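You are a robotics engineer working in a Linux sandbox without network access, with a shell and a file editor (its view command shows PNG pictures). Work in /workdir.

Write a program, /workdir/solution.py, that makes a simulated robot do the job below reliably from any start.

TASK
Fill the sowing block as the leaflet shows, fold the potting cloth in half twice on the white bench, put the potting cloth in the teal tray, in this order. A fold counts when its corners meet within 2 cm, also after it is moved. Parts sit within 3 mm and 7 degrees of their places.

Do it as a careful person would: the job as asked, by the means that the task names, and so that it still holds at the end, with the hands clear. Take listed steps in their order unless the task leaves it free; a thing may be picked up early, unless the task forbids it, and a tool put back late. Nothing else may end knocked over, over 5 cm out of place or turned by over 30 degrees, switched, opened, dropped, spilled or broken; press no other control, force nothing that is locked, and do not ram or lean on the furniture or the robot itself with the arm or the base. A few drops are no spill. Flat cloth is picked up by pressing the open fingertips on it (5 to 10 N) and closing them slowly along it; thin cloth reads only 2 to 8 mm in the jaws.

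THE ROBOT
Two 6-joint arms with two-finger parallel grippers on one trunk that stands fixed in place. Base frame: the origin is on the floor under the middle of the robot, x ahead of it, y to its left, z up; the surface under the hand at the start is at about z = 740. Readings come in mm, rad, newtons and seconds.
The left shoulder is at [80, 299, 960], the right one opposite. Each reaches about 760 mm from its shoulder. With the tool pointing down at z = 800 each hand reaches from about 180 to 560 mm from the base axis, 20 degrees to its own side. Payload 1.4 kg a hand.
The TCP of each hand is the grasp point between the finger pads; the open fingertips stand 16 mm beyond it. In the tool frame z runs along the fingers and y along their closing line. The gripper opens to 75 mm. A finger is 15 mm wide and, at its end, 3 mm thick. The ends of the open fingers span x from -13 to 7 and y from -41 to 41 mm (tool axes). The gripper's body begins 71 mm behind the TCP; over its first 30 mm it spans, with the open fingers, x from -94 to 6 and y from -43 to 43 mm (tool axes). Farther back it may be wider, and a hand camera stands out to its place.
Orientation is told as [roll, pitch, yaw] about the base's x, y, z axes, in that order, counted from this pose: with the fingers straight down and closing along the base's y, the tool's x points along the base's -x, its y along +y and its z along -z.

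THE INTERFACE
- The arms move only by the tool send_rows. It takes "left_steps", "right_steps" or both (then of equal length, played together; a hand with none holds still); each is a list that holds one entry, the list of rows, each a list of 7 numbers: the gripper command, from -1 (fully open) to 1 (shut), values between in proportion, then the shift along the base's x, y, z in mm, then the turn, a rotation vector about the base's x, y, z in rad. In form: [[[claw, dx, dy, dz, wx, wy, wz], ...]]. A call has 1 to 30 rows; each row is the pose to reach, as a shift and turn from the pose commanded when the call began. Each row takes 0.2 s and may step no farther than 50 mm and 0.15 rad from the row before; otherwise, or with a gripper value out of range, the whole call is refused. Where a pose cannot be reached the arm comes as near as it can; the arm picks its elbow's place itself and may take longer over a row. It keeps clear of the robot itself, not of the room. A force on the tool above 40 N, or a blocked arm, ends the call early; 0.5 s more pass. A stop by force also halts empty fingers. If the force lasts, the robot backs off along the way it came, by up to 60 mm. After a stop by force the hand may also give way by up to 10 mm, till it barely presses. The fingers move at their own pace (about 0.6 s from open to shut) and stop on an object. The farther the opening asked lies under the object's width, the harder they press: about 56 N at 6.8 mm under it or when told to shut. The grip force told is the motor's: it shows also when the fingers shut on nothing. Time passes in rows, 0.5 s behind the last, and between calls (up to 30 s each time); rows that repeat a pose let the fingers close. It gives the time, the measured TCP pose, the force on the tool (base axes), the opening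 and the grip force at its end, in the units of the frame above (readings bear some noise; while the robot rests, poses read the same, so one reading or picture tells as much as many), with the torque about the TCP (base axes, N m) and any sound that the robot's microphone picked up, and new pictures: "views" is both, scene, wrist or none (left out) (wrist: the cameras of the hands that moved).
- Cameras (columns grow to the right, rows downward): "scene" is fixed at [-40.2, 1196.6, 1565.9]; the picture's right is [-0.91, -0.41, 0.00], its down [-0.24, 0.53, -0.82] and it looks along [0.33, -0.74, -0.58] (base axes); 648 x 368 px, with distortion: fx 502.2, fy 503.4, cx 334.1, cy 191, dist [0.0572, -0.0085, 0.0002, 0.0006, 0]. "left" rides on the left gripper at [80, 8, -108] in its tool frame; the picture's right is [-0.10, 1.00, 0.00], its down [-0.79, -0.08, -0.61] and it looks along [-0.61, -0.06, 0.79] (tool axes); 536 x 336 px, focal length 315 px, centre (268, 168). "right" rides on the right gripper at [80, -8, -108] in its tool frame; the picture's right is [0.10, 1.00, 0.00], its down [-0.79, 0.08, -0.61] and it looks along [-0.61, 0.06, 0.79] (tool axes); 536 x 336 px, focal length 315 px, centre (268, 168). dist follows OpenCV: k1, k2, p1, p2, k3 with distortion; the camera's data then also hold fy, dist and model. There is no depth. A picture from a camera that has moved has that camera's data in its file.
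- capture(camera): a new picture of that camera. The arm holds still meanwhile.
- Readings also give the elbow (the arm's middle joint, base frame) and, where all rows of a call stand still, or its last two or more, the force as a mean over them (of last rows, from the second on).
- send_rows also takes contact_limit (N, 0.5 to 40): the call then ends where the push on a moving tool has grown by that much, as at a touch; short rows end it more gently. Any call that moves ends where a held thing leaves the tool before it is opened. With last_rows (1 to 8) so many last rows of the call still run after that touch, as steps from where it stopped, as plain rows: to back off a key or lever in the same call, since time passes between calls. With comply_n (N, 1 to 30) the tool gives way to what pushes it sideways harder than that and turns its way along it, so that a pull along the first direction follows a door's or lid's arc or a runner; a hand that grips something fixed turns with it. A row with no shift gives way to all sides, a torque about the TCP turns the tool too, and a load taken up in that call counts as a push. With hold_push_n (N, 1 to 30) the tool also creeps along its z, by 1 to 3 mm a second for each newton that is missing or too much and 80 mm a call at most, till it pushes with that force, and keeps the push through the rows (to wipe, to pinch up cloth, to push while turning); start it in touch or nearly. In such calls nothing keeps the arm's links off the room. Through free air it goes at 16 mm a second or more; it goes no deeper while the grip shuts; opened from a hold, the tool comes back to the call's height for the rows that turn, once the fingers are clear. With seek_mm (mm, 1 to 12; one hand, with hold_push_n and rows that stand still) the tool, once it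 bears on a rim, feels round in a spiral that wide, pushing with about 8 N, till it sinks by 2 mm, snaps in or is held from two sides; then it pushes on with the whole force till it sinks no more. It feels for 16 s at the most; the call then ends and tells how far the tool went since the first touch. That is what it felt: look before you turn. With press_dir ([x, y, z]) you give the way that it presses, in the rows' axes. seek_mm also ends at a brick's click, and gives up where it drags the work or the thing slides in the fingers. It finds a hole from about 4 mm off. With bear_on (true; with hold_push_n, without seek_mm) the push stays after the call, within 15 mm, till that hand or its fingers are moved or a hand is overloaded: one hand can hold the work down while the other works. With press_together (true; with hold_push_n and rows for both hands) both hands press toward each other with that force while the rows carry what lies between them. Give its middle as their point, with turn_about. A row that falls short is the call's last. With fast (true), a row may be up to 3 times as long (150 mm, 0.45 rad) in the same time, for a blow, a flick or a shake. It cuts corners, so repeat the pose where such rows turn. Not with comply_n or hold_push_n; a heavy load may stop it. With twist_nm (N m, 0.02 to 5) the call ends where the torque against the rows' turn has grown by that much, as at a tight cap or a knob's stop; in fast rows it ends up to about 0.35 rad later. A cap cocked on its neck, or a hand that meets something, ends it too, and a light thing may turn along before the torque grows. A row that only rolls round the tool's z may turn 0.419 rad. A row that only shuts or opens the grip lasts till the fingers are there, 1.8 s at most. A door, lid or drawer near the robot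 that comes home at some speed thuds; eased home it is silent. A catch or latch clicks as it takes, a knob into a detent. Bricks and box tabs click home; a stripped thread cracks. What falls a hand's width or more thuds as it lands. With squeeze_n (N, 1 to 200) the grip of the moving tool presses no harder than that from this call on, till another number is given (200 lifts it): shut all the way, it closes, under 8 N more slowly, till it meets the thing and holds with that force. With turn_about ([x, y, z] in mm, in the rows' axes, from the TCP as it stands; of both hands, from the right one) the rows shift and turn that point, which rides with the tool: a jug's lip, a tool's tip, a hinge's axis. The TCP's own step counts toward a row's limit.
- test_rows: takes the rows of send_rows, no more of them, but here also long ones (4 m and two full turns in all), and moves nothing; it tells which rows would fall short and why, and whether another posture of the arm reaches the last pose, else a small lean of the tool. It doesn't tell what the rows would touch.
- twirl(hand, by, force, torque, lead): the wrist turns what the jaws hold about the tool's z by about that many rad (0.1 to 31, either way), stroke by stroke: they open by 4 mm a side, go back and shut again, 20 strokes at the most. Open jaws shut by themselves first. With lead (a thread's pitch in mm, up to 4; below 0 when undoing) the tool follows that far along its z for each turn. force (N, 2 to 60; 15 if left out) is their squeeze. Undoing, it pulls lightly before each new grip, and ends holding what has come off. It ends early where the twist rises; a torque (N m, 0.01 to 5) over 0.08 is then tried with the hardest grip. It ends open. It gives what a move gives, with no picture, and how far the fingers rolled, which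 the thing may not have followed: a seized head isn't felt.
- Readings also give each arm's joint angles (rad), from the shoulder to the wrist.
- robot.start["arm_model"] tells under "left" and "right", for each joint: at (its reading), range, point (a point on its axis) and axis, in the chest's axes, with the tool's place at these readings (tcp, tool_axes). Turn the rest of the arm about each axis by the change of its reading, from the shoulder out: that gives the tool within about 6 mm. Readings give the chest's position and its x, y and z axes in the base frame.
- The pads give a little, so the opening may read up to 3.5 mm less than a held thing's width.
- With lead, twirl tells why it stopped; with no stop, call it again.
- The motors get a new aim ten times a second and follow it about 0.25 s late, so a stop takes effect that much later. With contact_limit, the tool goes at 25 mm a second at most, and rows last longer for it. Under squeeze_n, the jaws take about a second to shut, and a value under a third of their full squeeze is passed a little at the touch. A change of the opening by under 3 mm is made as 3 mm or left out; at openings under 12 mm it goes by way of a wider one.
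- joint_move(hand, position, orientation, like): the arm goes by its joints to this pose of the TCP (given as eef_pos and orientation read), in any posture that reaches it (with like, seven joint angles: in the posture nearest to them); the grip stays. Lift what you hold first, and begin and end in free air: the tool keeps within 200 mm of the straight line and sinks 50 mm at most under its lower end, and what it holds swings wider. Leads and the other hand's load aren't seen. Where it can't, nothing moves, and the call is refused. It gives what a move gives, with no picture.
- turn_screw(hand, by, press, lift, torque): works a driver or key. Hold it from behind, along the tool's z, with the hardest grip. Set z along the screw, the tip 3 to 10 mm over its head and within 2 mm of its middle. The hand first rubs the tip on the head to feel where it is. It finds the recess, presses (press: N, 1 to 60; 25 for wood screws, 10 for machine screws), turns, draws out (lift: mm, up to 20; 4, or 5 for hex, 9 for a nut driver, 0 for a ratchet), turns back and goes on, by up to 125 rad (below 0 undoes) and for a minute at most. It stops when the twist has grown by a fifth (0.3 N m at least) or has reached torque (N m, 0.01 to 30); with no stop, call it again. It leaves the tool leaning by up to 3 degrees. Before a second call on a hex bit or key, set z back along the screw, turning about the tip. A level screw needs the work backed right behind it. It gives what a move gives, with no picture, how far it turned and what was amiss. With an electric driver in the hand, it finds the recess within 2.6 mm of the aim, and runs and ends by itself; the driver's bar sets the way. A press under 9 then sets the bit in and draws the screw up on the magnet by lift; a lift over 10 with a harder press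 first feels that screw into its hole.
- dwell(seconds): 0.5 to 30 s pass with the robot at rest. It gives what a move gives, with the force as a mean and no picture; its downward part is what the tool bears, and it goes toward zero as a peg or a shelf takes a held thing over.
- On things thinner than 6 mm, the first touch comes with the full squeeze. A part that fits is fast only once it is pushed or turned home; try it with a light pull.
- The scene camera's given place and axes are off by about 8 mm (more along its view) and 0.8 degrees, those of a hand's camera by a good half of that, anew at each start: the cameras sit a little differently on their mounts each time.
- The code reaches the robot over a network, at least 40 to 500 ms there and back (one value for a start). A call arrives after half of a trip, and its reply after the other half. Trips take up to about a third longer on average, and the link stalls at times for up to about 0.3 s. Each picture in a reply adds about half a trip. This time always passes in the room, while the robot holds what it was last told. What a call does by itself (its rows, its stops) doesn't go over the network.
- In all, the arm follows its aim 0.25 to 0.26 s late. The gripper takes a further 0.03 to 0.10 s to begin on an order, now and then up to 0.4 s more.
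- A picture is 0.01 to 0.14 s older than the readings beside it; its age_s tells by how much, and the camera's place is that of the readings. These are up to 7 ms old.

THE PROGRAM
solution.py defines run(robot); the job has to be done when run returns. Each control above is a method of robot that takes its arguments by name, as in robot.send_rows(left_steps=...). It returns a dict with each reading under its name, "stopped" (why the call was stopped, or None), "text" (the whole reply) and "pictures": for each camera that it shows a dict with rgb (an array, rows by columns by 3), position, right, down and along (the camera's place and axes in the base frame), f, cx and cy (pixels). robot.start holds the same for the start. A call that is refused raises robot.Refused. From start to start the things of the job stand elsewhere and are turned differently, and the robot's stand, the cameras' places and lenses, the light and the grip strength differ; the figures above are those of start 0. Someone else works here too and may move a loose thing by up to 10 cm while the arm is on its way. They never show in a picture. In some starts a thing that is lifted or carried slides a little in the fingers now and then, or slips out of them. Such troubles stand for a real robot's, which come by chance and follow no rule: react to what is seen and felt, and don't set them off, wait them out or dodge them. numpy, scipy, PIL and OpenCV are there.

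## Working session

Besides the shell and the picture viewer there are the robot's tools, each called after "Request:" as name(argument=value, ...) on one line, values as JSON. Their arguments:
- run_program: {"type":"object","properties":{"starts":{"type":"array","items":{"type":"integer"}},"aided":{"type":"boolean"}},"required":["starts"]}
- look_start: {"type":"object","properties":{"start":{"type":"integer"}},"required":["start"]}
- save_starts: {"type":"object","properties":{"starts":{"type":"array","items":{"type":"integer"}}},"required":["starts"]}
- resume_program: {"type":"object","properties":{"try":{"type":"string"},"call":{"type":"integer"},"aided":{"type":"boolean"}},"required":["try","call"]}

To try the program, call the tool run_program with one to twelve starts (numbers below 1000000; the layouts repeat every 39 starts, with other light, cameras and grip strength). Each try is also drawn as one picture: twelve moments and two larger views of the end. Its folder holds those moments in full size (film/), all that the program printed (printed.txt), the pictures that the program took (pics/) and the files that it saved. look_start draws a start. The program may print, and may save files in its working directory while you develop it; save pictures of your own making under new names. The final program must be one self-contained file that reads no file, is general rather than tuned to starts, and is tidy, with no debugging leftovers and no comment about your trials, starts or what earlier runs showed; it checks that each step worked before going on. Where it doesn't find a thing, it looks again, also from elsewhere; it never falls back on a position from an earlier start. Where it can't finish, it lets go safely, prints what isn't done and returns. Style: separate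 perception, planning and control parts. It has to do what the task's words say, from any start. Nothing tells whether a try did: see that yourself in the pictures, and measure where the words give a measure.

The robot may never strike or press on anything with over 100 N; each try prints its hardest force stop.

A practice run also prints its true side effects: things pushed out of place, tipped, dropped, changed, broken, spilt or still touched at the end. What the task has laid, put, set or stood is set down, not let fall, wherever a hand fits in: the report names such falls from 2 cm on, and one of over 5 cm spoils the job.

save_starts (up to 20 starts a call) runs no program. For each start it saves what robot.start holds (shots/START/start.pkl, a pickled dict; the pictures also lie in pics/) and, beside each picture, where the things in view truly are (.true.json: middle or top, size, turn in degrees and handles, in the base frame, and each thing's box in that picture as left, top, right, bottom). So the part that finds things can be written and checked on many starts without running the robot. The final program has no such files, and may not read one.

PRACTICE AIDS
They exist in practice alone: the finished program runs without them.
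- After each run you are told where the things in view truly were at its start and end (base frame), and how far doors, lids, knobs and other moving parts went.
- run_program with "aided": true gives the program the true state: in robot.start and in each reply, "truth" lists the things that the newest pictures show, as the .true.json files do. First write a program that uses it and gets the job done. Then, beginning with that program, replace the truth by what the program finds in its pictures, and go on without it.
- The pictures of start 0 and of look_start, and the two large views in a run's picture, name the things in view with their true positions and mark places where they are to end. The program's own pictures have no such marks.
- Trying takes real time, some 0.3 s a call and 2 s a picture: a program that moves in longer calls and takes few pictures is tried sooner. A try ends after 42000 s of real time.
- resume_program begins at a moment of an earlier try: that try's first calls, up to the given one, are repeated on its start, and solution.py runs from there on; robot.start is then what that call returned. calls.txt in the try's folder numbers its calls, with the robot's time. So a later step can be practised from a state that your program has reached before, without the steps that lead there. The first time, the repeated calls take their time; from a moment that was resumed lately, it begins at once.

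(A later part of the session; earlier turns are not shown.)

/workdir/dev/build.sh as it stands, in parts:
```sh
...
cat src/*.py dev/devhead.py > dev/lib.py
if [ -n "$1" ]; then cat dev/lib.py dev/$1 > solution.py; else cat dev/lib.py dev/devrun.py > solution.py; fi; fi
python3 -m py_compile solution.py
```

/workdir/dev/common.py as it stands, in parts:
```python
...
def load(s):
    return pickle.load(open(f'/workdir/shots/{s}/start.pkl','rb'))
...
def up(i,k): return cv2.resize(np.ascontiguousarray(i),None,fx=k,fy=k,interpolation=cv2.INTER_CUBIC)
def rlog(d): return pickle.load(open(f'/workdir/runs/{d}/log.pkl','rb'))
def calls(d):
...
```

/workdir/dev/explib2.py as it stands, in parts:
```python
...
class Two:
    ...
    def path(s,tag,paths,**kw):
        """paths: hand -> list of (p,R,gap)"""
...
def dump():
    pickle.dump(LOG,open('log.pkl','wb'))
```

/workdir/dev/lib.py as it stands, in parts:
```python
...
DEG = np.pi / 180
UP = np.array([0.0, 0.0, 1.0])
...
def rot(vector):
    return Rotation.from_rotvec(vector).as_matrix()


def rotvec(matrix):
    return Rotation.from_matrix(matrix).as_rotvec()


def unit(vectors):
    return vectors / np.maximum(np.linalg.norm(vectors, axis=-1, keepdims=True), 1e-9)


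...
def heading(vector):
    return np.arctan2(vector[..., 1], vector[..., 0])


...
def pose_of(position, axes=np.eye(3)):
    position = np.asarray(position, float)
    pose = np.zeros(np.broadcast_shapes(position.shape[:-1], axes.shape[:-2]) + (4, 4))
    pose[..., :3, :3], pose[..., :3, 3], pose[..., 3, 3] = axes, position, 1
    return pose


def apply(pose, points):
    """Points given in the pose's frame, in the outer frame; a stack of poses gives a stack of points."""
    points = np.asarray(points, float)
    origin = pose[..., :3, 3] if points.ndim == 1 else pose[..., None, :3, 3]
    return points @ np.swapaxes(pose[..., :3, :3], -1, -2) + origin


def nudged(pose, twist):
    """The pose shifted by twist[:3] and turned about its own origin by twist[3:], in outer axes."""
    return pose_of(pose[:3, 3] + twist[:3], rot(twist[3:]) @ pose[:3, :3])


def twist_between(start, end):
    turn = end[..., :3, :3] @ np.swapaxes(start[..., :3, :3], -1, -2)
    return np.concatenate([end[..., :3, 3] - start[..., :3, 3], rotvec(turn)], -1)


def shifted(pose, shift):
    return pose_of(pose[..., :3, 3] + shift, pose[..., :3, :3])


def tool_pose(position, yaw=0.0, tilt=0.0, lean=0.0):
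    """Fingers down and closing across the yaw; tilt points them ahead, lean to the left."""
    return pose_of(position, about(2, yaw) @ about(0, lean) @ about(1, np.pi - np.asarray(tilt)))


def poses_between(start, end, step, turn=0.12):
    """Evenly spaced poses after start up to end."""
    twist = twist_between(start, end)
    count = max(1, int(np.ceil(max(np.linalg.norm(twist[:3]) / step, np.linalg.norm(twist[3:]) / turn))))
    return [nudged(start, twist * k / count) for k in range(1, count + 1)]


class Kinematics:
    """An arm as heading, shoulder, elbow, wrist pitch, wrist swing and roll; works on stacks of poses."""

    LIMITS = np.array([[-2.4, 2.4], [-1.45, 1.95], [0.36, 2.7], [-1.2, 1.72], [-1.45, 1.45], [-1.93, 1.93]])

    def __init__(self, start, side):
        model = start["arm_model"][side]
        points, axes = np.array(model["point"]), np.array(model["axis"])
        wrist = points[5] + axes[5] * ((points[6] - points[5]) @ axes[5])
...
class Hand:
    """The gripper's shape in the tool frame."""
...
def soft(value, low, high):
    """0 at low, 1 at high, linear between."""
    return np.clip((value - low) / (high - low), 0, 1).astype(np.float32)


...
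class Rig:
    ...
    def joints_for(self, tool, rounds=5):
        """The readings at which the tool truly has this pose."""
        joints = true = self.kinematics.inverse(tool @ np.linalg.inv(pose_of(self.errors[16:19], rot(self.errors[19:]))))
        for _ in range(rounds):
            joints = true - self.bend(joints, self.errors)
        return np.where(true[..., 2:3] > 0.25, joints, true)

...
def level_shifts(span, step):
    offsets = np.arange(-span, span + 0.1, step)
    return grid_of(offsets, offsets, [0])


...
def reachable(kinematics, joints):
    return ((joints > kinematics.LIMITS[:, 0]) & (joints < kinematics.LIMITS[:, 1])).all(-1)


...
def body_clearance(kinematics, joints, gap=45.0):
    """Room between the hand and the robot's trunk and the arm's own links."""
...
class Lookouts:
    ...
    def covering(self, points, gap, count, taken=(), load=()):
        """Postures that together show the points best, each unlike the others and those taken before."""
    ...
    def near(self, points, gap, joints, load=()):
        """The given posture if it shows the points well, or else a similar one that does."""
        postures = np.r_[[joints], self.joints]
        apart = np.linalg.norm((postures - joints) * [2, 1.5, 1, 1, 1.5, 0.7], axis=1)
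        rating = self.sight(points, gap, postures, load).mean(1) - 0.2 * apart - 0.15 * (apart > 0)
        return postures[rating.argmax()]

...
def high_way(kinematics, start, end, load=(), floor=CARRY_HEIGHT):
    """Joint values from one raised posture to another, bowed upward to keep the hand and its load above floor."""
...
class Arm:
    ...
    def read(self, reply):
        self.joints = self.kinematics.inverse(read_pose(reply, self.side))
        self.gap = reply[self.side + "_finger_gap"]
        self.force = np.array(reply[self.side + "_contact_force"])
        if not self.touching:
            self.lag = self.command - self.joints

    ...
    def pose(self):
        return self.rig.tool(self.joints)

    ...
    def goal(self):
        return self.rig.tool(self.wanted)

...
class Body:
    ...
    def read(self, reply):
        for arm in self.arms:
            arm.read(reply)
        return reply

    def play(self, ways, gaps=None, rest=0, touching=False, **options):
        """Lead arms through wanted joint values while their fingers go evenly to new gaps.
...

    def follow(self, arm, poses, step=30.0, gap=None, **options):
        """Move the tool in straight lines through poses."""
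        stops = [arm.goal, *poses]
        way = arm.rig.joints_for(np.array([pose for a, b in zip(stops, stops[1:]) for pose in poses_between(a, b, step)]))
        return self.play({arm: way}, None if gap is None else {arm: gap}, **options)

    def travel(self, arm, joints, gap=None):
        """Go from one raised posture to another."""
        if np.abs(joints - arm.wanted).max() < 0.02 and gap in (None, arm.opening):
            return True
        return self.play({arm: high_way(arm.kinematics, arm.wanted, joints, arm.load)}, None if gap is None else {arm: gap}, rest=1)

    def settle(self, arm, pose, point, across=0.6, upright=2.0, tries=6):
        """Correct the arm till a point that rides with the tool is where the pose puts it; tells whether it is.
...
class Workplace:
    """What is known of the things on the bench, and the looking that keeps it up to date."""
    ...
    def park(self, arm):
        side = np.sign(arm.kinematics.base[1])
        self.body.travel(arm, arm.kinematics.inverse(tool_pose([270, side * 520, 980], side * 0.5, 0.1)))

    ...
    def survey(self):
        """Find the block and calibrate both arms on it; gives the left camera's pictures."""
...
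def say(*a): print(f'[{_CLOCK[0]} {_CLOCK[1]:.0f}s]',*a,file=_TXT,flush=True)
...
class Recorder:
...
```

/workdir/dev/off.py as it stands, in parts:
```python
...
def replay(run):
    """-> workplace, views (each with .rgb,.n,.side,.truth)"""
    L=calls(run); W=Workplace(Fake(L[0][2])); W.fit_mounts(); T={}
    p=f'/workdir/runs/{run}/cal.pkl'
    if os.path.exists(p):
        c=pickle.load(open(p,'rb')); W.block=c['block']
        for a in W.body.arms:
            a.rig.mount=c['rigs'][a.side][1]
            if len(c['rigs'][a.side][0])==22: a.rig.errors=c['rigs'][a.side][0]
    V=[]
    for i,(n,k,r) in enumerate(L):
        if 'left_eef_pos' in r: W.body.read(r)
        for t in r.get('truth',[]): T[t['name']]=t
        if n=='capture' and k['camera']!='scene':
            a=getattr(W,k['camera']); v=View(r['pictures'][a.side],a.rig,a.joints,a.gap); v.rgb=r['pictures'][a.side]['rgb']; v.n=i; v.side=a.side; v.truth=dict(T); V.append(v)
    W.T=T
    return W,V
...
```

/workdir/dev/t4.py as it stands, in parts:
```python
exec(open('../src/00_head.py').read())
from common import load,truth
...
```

```bash
cd /workdir && python3 - <<'E'
p='src/60_control.py'; s=open(p).read()
a=s.index('    def follow(self, arm'); b=s.index('    def travel(')
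s=s[:a]+'''    def follow_all(self, courses, step=30.0, gaps=None, **options):
        """Move tools in straight lines through equally many poses each, in step with each other."""
        stops = np.array([[arm.goal, *poses] for arm, poses in courses.items()])
        lines = np.concatenate([poses_between(stops[:, k], stops[:, k + 1], step) for k in range(stops.shape[1] - 1)])
        return self.play({arm: arm.rig.joints_for(lines[:, k]) for k, arm in enumerate(courses)}, gaps, **options)

    def follow(self, arm, poses, step=30.0, **options):
        return self.follow_all({arm: poses}, step, **options)

'''+s[b:]
open(p,'w').write(s)
p='src/00_head.py'; s=open(p).read()
a=s.index('def poses_between('); b=s.index('class Kinematics')
s=s[:a]+'''def poses_between(start, end, step, turn=0.11):
    """Evenly spaced poses after start up to end."""
    twist = twist_between(start, end)
    size = np.linalg.norm(twist.reshape(-1, 2, 3), axis=2) / [step, turn]
    return np.array([nudged(start, twist * share) for share in np.linspace(0, 1, int(size.max()) + 2)[1:]])


'''+s[b:]
s=s.replace("return pose_of(pose[:3, 3] + twist[:3], rot(twist[3:]) @ pose[:3, :3])","return pose_of(pose[..., :3, 3] + twist[..., :3], rot(twist[..., 3:]) @ pose[..., :3, :3])")
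open(p,'w').write(s)
E
grep -n "follow(" src/*.py | cut -c1-150
cat > dev/mkcal.py <<'E'
"""collect calibrations of earlier runs into dev/cals.py (dev builds only)"""
import glob,pickle,os,numpy as np
out={}
for p in sorted(glob.glob('/workdir/runs/*/cal.pkl')):
    c=pickle.load(open(p,'rb'))
    if len(c['rigs']['left'][0])!=22 or '_start' not in p: continue
    st=pickle.load(open(os.path.dirname(p)+'/log.pkl','rb'))[2]
    if st['time_s']>0: continue
    key=tuple(round(v) for v in st['left_eef_pos']+st['right_eef_pos'])
    out[key]=(int(os.path.dirname(p).split('start')[1]),c['block'].round(4).tolist(),{s:(e.round(6).tolist(),m.round(6).tolist()) for s,(e,m) in c['rigs'].items()})
open('/workdir/dev/cals.py','w').write('CALS='+repr(out)+'''
def begin(robot):
    robot=Recorder(robot); W=Workplace(robot); st=robot.start; here=np.array(st['left_eef_pos']+st['right_eef_pos'])
    c=[v for k,v in CALS.items() if np.abs(here-k).max()<2]
    if c:
        W.number,B,rigs=c[0]; W.block=np.array(B)
        for a in W.body.arms:
            a.rig.errors,m=map(np.array,rigs[a.side]); a.rig.mount=pose_of(m[:3,3],rot(rotvec(m[:3,:3])))
        W.views=[]
    else: W.views=W.survey(); W.number=None
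    pickle.dump(dict(block=W.block,rigs={a.side:(a.rig.errors,a.rig.mount) for a in W.body.arms}),open('cal.pkl','wb'))
    return robot,W
''')
print(sorted(v[0] for v in out.values()))
E
python3 dev/mkcal.py
sed -i 's#cat dev/lib.py dev/$1 > solution.py#(cd dev; cat lib.py cals.py "$@") > solution.py#' dev/build.sh; cat dev/build.sh
cat > dev/cx.py <<'E'
# cloth experiment helpers (truth based)
TILTS=np.arange(-24,49,4)*DEG
def tip_pose(tip,yaw,tilt):
    axes=tool_pose(np.zeros(3),yaw,tilt)
    return shifted(axes,tip-apply(axes,[0,0,Hand.TIP])+5.5*np.abs(np.sin(tilt))[...,None]*UP)
def tilted(arm,tips,yaw,liked=0.0,first=None,gap=20):
    tips=np.array(tips,float); yaw=np.broadcast_to(yaw,len(tips))
    poses=tip_pose(tips[:,None],yaw[:,None],np.broadcast_to(TILTS,(len(tips),len(TILTS)))); q=arm.rig.joints_for(poses)
    cost=np.abs(TILTS-np.reshape(liked,(-1,1)))+100*~reachable(arm.kinematics,q)+2*soft(q[...,2],.75,.36)+20*soft(body_clearance(arm.kinematics,q,gap),12,0)+soft(q[...,3],1.62,1.72)
    ch=np.abs(TILTS[:,None]-TILTS); ch=ch+30*(ch>9*DEG)
    tot=cost[0]+(0 if first is None else 30*(np.abs(TILTS-first)>9*DEG)); back=[]
    for c in cost[1:]:
        m=tot[None]+ch; back.append(m.argmin(1)); tot=m.min(1)+c
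    k=[tot.argmin()]
    for b in back[::-1]: k.append(b[k[-1]])
    k=k[::-1]; say('   tilts',arm.side,(TILTS[k]/DEG).round().astype(int).tolist(),'cost',round(tot.min(),1))
    return poses[np.arange(len(tips)),k]
def tilt_of(pose): return np.arctan2(pose[2,0],-pose[2,2])*-1
def tip_of(arm): return apply(arm.pose,[0,0,16])
def dense(pts,step):
    pts=np.array(pts,float); return np.concatenate([np.linspace(a,b,int(np.linalg.norm(b-a,axis=-1).max()/step)+2)[1:] for a,b in zip(pts,pts[1:])])
class X:
    def __init__(s,robot): s.robot,s.W=begin(robot); s.B=s.W.body; s.L,s.R=s.B.arms; s.yaw={}
    def shot(s,tag,*arms):
        s.B.read(s.robot.dwell(seconds=.5)); s.robot.capture(camera='scene'); n=_CLOCK[0]
        for a in arms: s.robot.capture(camera=a.side)
        t=s.robot.T['potting cloth']; C=np.array(t['own_corners']); say('SHOT',tag,n,C.astype(int).tolist(),'top',t['top_z'],'gaps',s.L.gap,s.R.gap); return C
    def go(s,way,step=20,liked=0.0,gaps=None,**k):
        arms=list(way); pts=dense(np.stack([[apply(a.goal,[0,0,16])-5.5*abs(a.goal[2,0])*UP,*way[a]] for a in arms],1),step)
        return s.B.follow_all({a:tilted(a,pts[:,i],s.yaw[a],liked,tilt_of(a.goal)) for i,a in enumerate(arms)},45,gaps,**k)
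    def above(s,spots,yaws,gap,h=130,liked=0.0):
        s.yaw.update(yaws); P={a:tilted(a,[np.r_[p[:2],741+z] for z in np.linspace(h,0,5)],yaws[a],liked,gap=gap) for a,p in spots.items()}
        s.B.play({a:high_way(a.kinematics,a.wanted,a.rig.joints_for(P[a][0])) for a in P},{a:gap for a in P})
        s.B.follow_all({a:[*P[a][1:-1],shifted(P[a][-1],8*UP)] for a in P},18,rest=1)
        for a in P: s.B.settle(a,shifted(P[a][-1],8*UP),[0,0,16],1.5,4)
        return {a:P[a][-1] for a in P}
    def pinch(s,P,press=14,move=None,rows=8):
        s.B.follow_all({a:[shifted(P[a],-press*UP)] for a in P},6,rest=2,touching=True)
        say('  pressed',[(tip_of(a)-apply(P[a],[0,0,16]),a.force,twist_between(P[a],a.pose)[3:]/DEG) for a in P])
        s.B.play({a:a.rig.joints_for(shifted(a.goal,np.linspace(0,1,rows+1)[1:,None]*(move[a] if move else np.zeros(3)))) for a in P},{a:0 for a in P},rest=3,touching=True,squeeze_n=200)
        say('  pinched',[(tip_of(a)-apply(P[a],[0,0,16]),a.gap) for a in P])
        s.B.follow_all({a:[shifted(a.goal,(press+4)*UP)] for a in P},8,touching=True)
        return all(a.gap>.7 for a in P)
    def release(s,arms,gap,up,rows=5,move=None):
        s.B.play({a:a.rig.joints_for(shifted(a.goal,np.linspace(0,1,rows+1)[1:,None]*(move[a] if move else np.zeros(3)))) for a in arms},{a:gap for a in arms},rest=1,touching=True)
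        s.go({a:[tip_of(a)+np.array(up)*.25,tip_of(a)+up] for a in arms},15,liked=tilt_of(arms[0].goal))
    def overview(s,tag,c):
        q={a:s.W.lookouts[a].covering(np.r_[c[:2],741]+level_shifts(170,34),0.,1)[0] for a in (s.R,)}
        s.W.park(s.L); s.B.travel(s.R,q[s.R],0.); return s.shot(tag,s.R)
def slay(x,gap=36,side=8,d=14,over=0,zend=752):
    L,R=x.L,x.R; C=x.shot('start'); C[:,2]=741
    ey=unit(C[0]-C[1]); ex=np.cross(ey,UP); sg={L:1,R:-1}; near={L:C[0],R:C[1]}
    spots={a:near[a]+ex*d-sg[a]*ey*(side+gap/2) for a in sg}
    for k in range(3):
        P=x.above(spots,{a:heading(ex) for a in sg},gap); x.shot('above',L,R)
        if x.pinch(P): break
        x.release([L,R],gap,[0,0,40]); C=x.shot('missed'); C[:,2]=741; near={L:C[0],R:C[1]}; spots={a:near[a]+ex*d-sg[a]*ey*(side+4+gap/2) for a in sg}
    x.shot('pinched',L,R)
    edge=x.robot.T['white bench']['top'][0]-345; X0=max(edge+25,250); mid=(spots[L]+spots[R])/2; half=np.linalg.norm(spots[L]-spots[R])/2-gap/2+6
    at=lambda pts:{a:[np.array([px,mid[1]+sg[a]*half,741+pz]) for px,pz in pts] for a in sg}
    x.go({a:[spots[a]+25*UP-sg[a]*ey*(gap/2-6)] for a in sg},12)
    for a in sg: x.yaw[a]=0
    ell=343-d
    x.go(at([(max(mid[0],X0)+10,120),(X0+10,260),(X0-15,ell+25)]),22); x.shot('hang',L,R)
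    x.go(at([(X0+25,ell-12),(X0+90,ell-65)]),15); x.shot('touch')
    x.go(at([(X0+185+over,ell-160-over)]),15); C=x.shot('half',L,R); C[:,2]=741
    bot={L:C[3],R:C[2]}; ey=unit(C[3]-C[2]); ex=np.cross(ey,UP); end={a:bot[a]+ex*d-sg[a]*ey*(side+gap-6) for a in sg}
    for a in sg: x.yaw[a]=heading(ex)
    x.go({a:[end[a]+ex*120+140*UP,end[a]+ex*30+50*UP] for a in sg},15); C=x.shot('before',L,R); C[:,2]=741
    bot={L:C[3],R:C[2]}; end={a:bot[a]+ex*d-sg[a]*ey*(side+gap-6) for a in sg}
    x.go({a:[end[a]+(zend-741)*UP] for a in sg},10); x.shot('landed',L,R)
    x.release([L,R],gap,[0,0,110],move={a:sg[a]*ey*(gap/2-6) for a in sg}); C=x.shot('fold1',L,R); say('RESULT1',C[0]-C[3],C[1]-C[2]); return C
E
cat > dev/x5.py <<'E'
def run(robot):
    x=X(robot)
    try:
        C=slay(x); x.overview('end',C.mean(0)+[80,0,0])
    except Exception: say('FAILED',traceback.format_exc())
E
dev/build.sh cx.py x5.py
```

```text
src/60_control.py:105:    def follow(self, arm, poses, step=30.0, **options):
src/60_control.py:130:                self.follow(arm, [nudged(arm.pose, 0.8 * twist_between(arm.pose, pose))], 3.0, rest=1)
src/74_fill.py:44:        self.body.follow(self.arm, poses[-2::-1], 14.0, rest=1)
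src/74_fill.py:50:            self.body.follow(self.arm, above, 14.0, rest=1)
src/74_fill.py:69:            body.follow(arm, poses[2::-1], 10.0, rest=1)
src/74_fill.py:134:            body.follow(arm, [*ring, goal], 4.0, rest=1, touching=True)
[2, 4, 6, 7, 10, 11, 12, 13, 14, 16, 23, 30, 36]
#!/bin/bash
# build.sh [experiment.py] : dev build with recorder;  build.sh final : tidy build
cd /workdir
if [ "$1" = final ]; then cat src/*.py | grep -v '# DEV$' > solution.py; else
cat src/*.py dev/devhead.py > dev/lib.py
if [ -n "$1" ]; then (cd dev; cat lib.py cals.py "$@") > solution.py; else cat dev/lib.py dev/devrun.py > solution.py; fi; fi
python3 -m py_compile solution.py
```

Request:
run_program(starts=[10,6], aided=true)

```text
start 10: the program ran to its end; ended at 68 s after 51 calls; force stops 0; side effects: none; picture: runs/023_start10/film.png
truly, at the start (base frame, mm): sowing block middle [654.0, 307.0, 754.0], turned -89.0 degrees; red seed tube middle [458.0, 360.0, 769.0], turned -51.0 degrees; yellow seed tube middle [438.0, 460.0, 769.0], turned 93.0 degrees; blue seed tube middle [549.0, 376.0, 769.0], turned 30.0 degrees; green seed tube middle [401.0, 335.0, 769.0], turned 91.0 degrees; purple seed tube middle [388.0, 422.0, 769.0], turned -106.0 degrees; soil tamper middle [553.0, 217.0, 775.0], turned -178.0 degrees; dust blower middle [352.0, 210.0, 782.0], turned 31.0 degrees; leaf brush middle [555.0, 131.0, 781.0], turned 130.0 degrees; dropper bottle middle [345.0, 124.0, 780.0], turned -105.0 degrees; seedling dibber middle [463.0, 202.0, 784.0], turned -110.0 degrees; potting cloth middle [584.0, -90.0, 741.0], its own corners [[400.0, 69.0, 742.0], [417.0, -254.0, 741.0], [760.0, -241.0, 741.0], [740.0, 78.0, 752.0]],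 100% lying open; white bench top [648.0, -50.0, 740.0], turned -90.0 degrees; teal tray top [594.0, -419.0, 744.0], turned -84.0 degrees; black point tile middle [351.0, 856.0, 766.0], turned -90.0 degrees
truly, at the end (base frame, mm): sowing block middle [654.0, 307.0, 754.0], turned -89.0 degrees; red seed tube middle [458.0, 360.0, 769.0], turned -51.0 degrees; yellow seed tube middle [438.0, 460.0, 769.0], turned 93.0 degrees; blue seed tube middle [549.0, 376.0, 769.0], turned 30.0 degrees; green seed tube middle [401.0, 335.0, 769.0], turned 91.0 degrees; purple seed tube middle [388.0, 422.0, 769.0], turned -106.0 degrees; soil tamper middle [553.0, 217.0, 775.0], turned -178.0 degrees; dust blower middle [352.0, 210.0, 782.0], turned 31.0 degrees; leaf brush middle [555.0, 131.0, 781.0], turned 130.0 degrees; dropper bottle middle [345.0, 124.0, 780.0], turned -105.0 degrees; seedling dibber middle [463.0, 202.0, 784.0], turned -110.0 degrees; potting cloth middle [484.0, -125.0, 743.0], its own corners [[390.0, 9.0, 743.0], [420.0, -273.0, 747.0], [412.0, -291.0, 741.0], [388.0, 29.0, 742.0]], 54% lying open; white bench top [648.0, -50.0, 740.0], turned -90.0 degrees; teal tray top [594.0, -419.0, 744.0], turned -84.0 degrees; teal tray middle [594.0, -419.0, 752.0], turned -84.0 degrees

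start 6: the program ran to its end; ended at 75 s after 64 calls; force stops 0; side effects: none; picture: runs/023_start6/film.png
truly, at the start (base frame, mm): sowing block middle [507.0, 291.0, 754.0], turned 82.0 degrees; red seed tube middle [374.0, 280.0, 769.0], turned -150.0 degrees; yellow seed tube middle [202.0, 419.0, 769.0], turned -90.0 degrees; blue seed tube middle [238.0, 252.0, 769.0], turned 122.0 degrees; green seed tube middle [447.0, 540.0, 769.0], turned 35.0 degrees; purple seed tube middle [292.0, 488.0, 769.0], turned -60.0 degrees; soil tamper middle [458.0, 467.0, 775.0], turned 24.0 degrees; dust blower middle [205.0, 484.0, 782.0], turned 3.0 degrees; leaf brush middle [390.0, 346.0, 781.0], turned -120.0 degrees; dropper bottle middle [319.0, 289.0, 780.0], turned 119.0 degrees; seedling dibber middle [331.0, 183.0, 784.0], turned -120.0 degrees; potting cloth middle [368.0, -44.0, 741.0], its own corners [[191.0, 123.0, 742.0], [193.0, -200.0, 741.0], [536.0, -204.0, 741.0], [534.0, 119.0, 741.0]], 100% lying open; white bench top [498.0, 0.0, 740.0], turned -90.0 degrees; teal tray top [467.0, -382.0, 744.0], turned -116.0 degrees
truly, at the end (base frame, mm): sowing block middle [507.0, 291.0, 754.0], turned 82.0 degrees; red seed tube middle [374.0, 280.0, 769.0], turned -150.0 degrees; yellow seed tube middle [202.0, 419.0, 769.0], turned -90.0 degrees; blue seed tube middle [238.0, 252.0, 769.0], turned 122.0 degrees; green seed tube middle [447.0, 540.0, 769.0], turned 35.0 degrees; purple seed tube middle [292.0, 488.0, 769.0], turned -60.0 degrees; soil tamper middle [458.0, 467.0, 775.0], turned 24.0 degrees; dust blower middle [205.0, 484.0, 782.0], turned 3.0 degrees; leaf brush middle [390.0, 346.0, 781.0], turned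 -120.0 degrees; dropper bottle middle [319.0, 289.0, 780.0], turned 119.0 degrees; seedling dibber middle [331.0, 183.0, 784.0], turned -120.0 degrees; potting cloth middle [429.0, -22.0, 743.0], its own corners [[343.0, 125.0, 743.0], [352.0, -168.0, 743.0], [349.0, -180.0, 741.0], [352.0, 141.0, 742.0]], 52% lying open; white bench top [498.0, 0.0, 740.0], turned -90.0 degrees; teal tray middle [467.0, -382.0, 752.0], turned -116.0 degrees
```

```bash
cd /workdir; for d in runs/023_*; do echo == $d; grep -v settle $d/log.txt | cut -c1-230; done
```

```text
== runs/023_start10
[2 1s] SHOT start 2 [[400, 69, 742], [417, -254, 741], [760, -241, 741], [740, 78, 752]] top 758.0 gaps 75.0 75.0
[2 1s]    tilts left [0, 0, 0, 0, 0] cost 0.1
[2 1s]    tilts right [0, 0, 0, 0, 0] cost 0.0
[9 11s] SHOT above 7 [[400, 69, 742], [417, -254, 741], [760, -241, 741], [740, 78, 752]] top 758.0 gaps 35.1 35.1
[10 14s]   pressed [(array([-0.39, -0.35,  1.27]), array([2.3, 0.3, 7.2]), array([ 0.02,  0.31, -0.03])), (array([ 0.93,  0.03, -0.6 ]), array([-3. ,  0.4,  7. ]), array([ 0.02, -0.1 ,  0.05]))]
[11 22s]   pinched [(array([ 1.28, -4.36,  1.07]), 8.4), (array([ 1.49,  0.48, -0.55]), 7.5)]
[16 26s] SHOT pinched 14 [[403, 46, 751], [429, -233, 741], [753, -242, 741], [735, 78, 743]] top 764.0 gaps 1.2 2.4
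[16 26s]    tilts left [0, 0, 0] cost 0.0
[16 26s]    tilts right [0, 0, 0] cost 0.0
[17 28s]    tilts left [0, 0, 4, 4, 8, 8, 4, 4, 4, 8, 8, 12, 16, 20, 24, 28, 36, 40] cost 4.9
[17 28s]    tilts right [0, 0, 0, 0, 0, 0, 0, 0, 0, 0, 0, 0, 4, 8, 12, 20, 24, 28] cost 2.2
[22 34s] SHOT hang 20 [[294, 43, 1083], [313, -227, 1084], [348, -301, 840], [321, 12, 779]] top 1117.0 gaps 1.2 2.4
[22 34s]    tilts left [36, 36, 32, 28, 28, 28, 24, 24, 24, 24] cost 5.2
[22 34s]    tilts right [24, 24, 20, 20, 16, 16, 12, 12, 12, 12] cost 3.1
[25 38s] SHOT touch 25 [[398, 44, 1004], [414, -224, 994], [429, -289, 741], [376, 27, 742]] top 1020.0 gaps 1.2 2.4
[25 38s]    tilts left [28, 28, 28, 28, 28, 28, 28, 28, 28, 28] cost 4.9
[25 38s]    tilts right [8, 8, 8, 8, 8, 8, 8, 8, 8, 12] cost 1.6
[30 43s] SHOT half 28 [[493, 43, 907], [509, -223, 896], [429, -289, 741], [377, 27, 742]] top 923.0 gaps 1.2 2.4
[30 43s]    tilts left [32, 32, 32, 32, 28, 28, 24, 20, 16, 16, 12, 8, 8] cost 5.5
[30 43s]    tilts right [12, 12, 16, 16, 12, 12, 8, 4, 0, 0, 0, 0, 0] cost 2.0
[35 48s] SHOT before 33 [[408, 10, 787], [463, -254, 778], [422, -292, 741], [387, 28, 742]] top 801.0 gaps 1.2 2.4
[35 48s]    tilts left [4, 4, 4, 0, 0, 0] cost 0.3
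[35 48s]    tilts right [0, 0, 0, 0, 0, 0] cost 0.0
[40 52s] SHOT landed 38 [[393, 1, 761], [427, -262, 742], [411, -290, 741], [387, 28, 742]] top 765.0 gaps 1.2 2.4
[41 55s]    tilts left [0, 0, 0, 0, 0, 4, 4, 4] cost 0.3
[41 55s]    tilts right [0, 0, 0, 0, 0, 0, 0, 0] cost 0.1
[46 58s] SHOT fold1 44 [[390, 9, 743], [420, -273, 747], [412, -291, 741], [388, 29, 742]] top 759.0 gaps 35.7 36.3
[46 58s] RESULT1 [  2. -20.   1.] [ 8. 18.  6.]
[51 67s] SHOT end 50 [[390, 9, 743], [420, -273, 747], [412, -291, 741], [388, 29, 742]] top 759.0 gaps 35.7 0.0
== runs/023_start6
[2 1s] SHOT start 2 [[191, 123, 742], [193, -200, 741], [536, -204, 741], [534, 119, 741]] top 743.0 gaps 75.0 75.0
[2 1s]    tilts left [0, 0, 0, -8, -16] cost 0.7
[2 1s]    tilts right [0, 0, 0, 0, -8] cost 0.3
[9 8s] SHOT above 7 [[191, 123, 742], [193, -200, 741], [536, -204, 741], [534, 119, 741]] top 742.0 gaps 36.4 36.4
[10 11s]   pressed [(array([-0.39, -0.86,  2.88]), array([ 1.6,  1. , 12.1]), array([-0.36,  0.55,  0.29])), (array([-0.47,  1.05,  0.99]), array([ 1. ,  0.1, 16.2]), array([ 0.43,  0.66, -0.07]))]
[11 13s] STOP stopped in row 3 (right hand): the held thing left the tool; the commanded pose is now the measured one time_s: 13.3
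left_eef_pos: [200.9, 90.4, 760.6]
left_orientation: [-0.033, 0.305, -0.035]
left_contact_force: [-0.5, -1.1, -0.3]
left_mean force: [1.71, 0.72, 10.81]
left_moment: [0.02, 0.06, 0.01]
left_finger_gap: 22.3
left_gripper_force: 0.0
left_joint angles: [0.728, 0.613, 0.0, 2.101, 0.646, 1.3
[11 13s]   pinched [(array([-8.09, -2.72,  6.91]), 22.3), (array([-7.33, -0.85,  4.08]), 20.9)]
[13 17s]    tilts left [-20, -20, -20, -20] cost 0.0
[13 17s]    tilts right [-16, -20, -20, -20] cost 0.2
[16 19s] SHOT missed 16 [[186, 113, 743], [189, -198, 741], [530, -205, 741], [527, 119, 741]] top 743.0 gaps 36.0 36.0
[16 19s]    tilts left [0, 0, 0, -8, -16] cost 0.7
[16 19s]    tilts right [0, 0, 0, 0, -8] cost 0.3
[22 24s] SHOT above 20 [[186, 113, 743], [189, -198, 741], [530, -205, 741], [527, 119, 741]] top 743.0 gaps 36.0 36.0
[23 27s]   pressed [(array([-1.88, -3.04,  2.87]), array([ 2. ,  1.7, 13. ]), array([-0.32,  1.7 ,  0.22])), (array([-0.71,  0.09,  1.01]), array([ 1.4, -1.5, 16.9]), array([ 0.33,  0.92, -0.16]))]
[24 32s]   pinched [(array([ -8.61, -12.06,   3.26]), 2.2), (array([-6.89,  8.77,  1.25]), 2.2)]
[29 34s] SHOT pinched 27 [[184, 85, 748], [190, -172, 741], [519, -204, 741], [514, 120, 741]] top 761.0 gaps 2.2 2.2
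[29 34s]    tilts left [-8, -4, -4] cost 0.3
[29 34s]    tilts right [0, 0, 0] cost 0.0
[30 36s]    tilts left [0, 0, 0, 0, 0, 0, 0, 0, 0, 0, 0, 0, 8, 16, 24, 32, 40, 48] cost 4.5
[30 36s]    tilts right [0, 0, 0, 0, 0, 0, 0, 0, 0, 0, 0, 4, 8, 16, 24, 32, 40, 48] cost 3.9
[35 43s] SHOT hang 33 [[244, 81, 1076], [245, -163, 1076], [287, -176, 826], [252, 139, 863]] top 1132.0 gaps 2.2 2.2
[35 43s]    tilts left [44, 40, 32, 28, 24, 20, 20, 16, 16, 12] cost 5.0
[35 43s]    tilts right [40, 32, 28, 28, 24, 20, 16, 16, 12, 12] cost 4.6
[38 48s] SHOT touch 38 [[332, 79, 982], [329, -161, 986], [359, -185, 741], [358, 129, 746]] top 1026.0 gaps 2.2 2.2
[38 48s]    tilts left [12, 8, 8, 8, 8, 4, 4, 4, 8, 8] cost 1.5
[38 48s]    tilts right [8, 8, 8, 4, 4, 4, 4, 4, 4, 4] cost 1.1
[43 52s] SHOT half 41 [[427, 78, 889], [426, -164, 893], [359, -183, 741], [357, 132, 742]] top 931.0 gaps 2.2 2.2
[43 52s]    tilts left [8, 12, 12, 12, 12, 12, 8, 4, 0, 0, 0, 0, 0, 0] cost 1.7
[43 52s]    tilts right [4, 4, 8, 8, 12, 8, 4, 4, 0, 0, 0, 0, 0, 0] cost 1.3
[48 57s] SHOT before 46 [[393, 98, 770], [397, -150, 772], [349, -180, 741], [352, 141, 742]] top 807.0 gaps 2.2 2.2
[48 57s]    tilts left [0, 0, 0, 0, 0, 0] cost 0.0
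[48 57s]    tilts right [0, 0, 0, 0, 0, 0] cost 0.0
[53 60s] SHOT landed 51 [[356, 112, 743], [356, -148, 743], [349, -180, 741], [352, 141, 742]] top 769.0 gaps 2.2 2.2
[54 63s]    tilts left [0, 0, 0, 0, 0, 0, 0, 0] cost 0.1
[54 63s]    tilts right [0, 0, 0, 0, 0, 0, 0, 0] cost 0.1
[59 66s] SHOT fold1 57 [[343, 125, 743], [352, -168, 743], [349, -180, 741], [352, 141, 742]] top 761.0 gaps 35.7 36.1
[59 66s] RESULT1 [ -9. -16.   1.] [ 3. 12.  2.]
[64 74s] SHOT end 63 [[343, 125, 743], [352, -168, 743], [349, -180, 741], [352, 141, 742]] top 761.0 gaps 35.7 0.0
```

```bash
cd /workdir; ls; ls src dev; wc -l src/* dev/*.py
```

```text
__pycache__
dev
pics
runs
shots
solution.py
src
start0
view
dev:
_kin_part.py
build.sh
calib.pkl
cals.py
clothlib.py
common.py
cx.py
devhead.py
e1.py
e2.py
e3.py
e4.py
e5.py
e6.py
e7.py
errmodel.py
explib.py
explib2.py
finger.pkl
fitblock.py
fitfinger.py
fitprof.py
kin.py
lib.py
log.txt
mkcal.py
off.py
pic.py
show.py
sights.pkl
t1.py
t10.py
t11.py
t12.py
t13.py
t14.py
t15.py
t16.py
t17.py
t18.py
t19.py
t2.py
t20.py
t21.py
t22.py
t23.py
t24.py
t25.py
t26.py
t27.py
t28.py
t29.py
t3.py
t30.py
t4.py
t5.py
t6.py
t7.py
t8.py
t9.py
tr.sh
tt.py
x1.py
x2.py
x3.py
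x4.py
x5.py

src:
00_head.py
10_things.py
12_parts.py
20_see.py
25_seeparts.py
40_plan.py
44_grasps.py
60_control.py
70_survey.py
74_fill.py
   152 src/00_head.py
    96 src/10_things.py
    90 src/12_parts.py
   315 src/20_see.py
   111 src/25_seeparts.py
   113 src/40_plan.py
   161 src/44_grasps.py
   145 src/60_control.py
   187 src/70_survey.py
   172 src/74_fill.py
    26 dev/_kin_part.py
    12 dev/cals.py
   112 dev/clothlib.py
    38 dev/common.py
    72 dev/cx.py
    24 dev/devhead.py
    21 dev/e1.py
    24 dev/e2.py
    18 dev/e3.py
     4 dev/e4.py
    18 dev/e5.py
    11 dev/e6.py
    15 dev/e7.py
    30 dev/errmodel.py
    25 dev/explib.py
    44 dev/explib2.py
    88 dev/fitblock.py
    64 dev/fitfinger.py
    36 dev/fitprof.py
    31 dev/kin.py
  1566 dev/lib.py
    24 dev/mkcal.py
    39 dev/off.py
    12 dev/pic.py
    14 dev/show.py
    16 dev/t1.py
    10 dev/t10.py
    17 dev/t11.py
    11 dev/t12.py
    17 dev/t13.py
    28 dev/t14.py
    32 dev/t15.py
    11 dev/t16.py
    14 dev/t17.py
     8 dev/t18.py
    15 dev/t19.py
     7 dev/t2.py
    13 dev/t20.py
    18 dev/t21.py
    43 dev/t22.py
    32 dev/t23.py
    23 dev/t24.py
    16 dev/t25.py
    20 dev/t26.py
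    16 dev/t27.py
    26 dev/t28.py
    16 dev/t29.py
    16 dev/t3.py
    15 dev/t30.py
    16 dev/t4.py
    10 dev/t5.py
     9 dev/t6.py
    13 dev/t7.py
    12 dev/t8.py
    14 dev/t9.py
    10 dev/tt.py
     8 dev/x1.py
    15 dev/x2.py
    12 dev/x3.py
     7 dev/x4.py
     5 dev/x5.py
  4481 total
```

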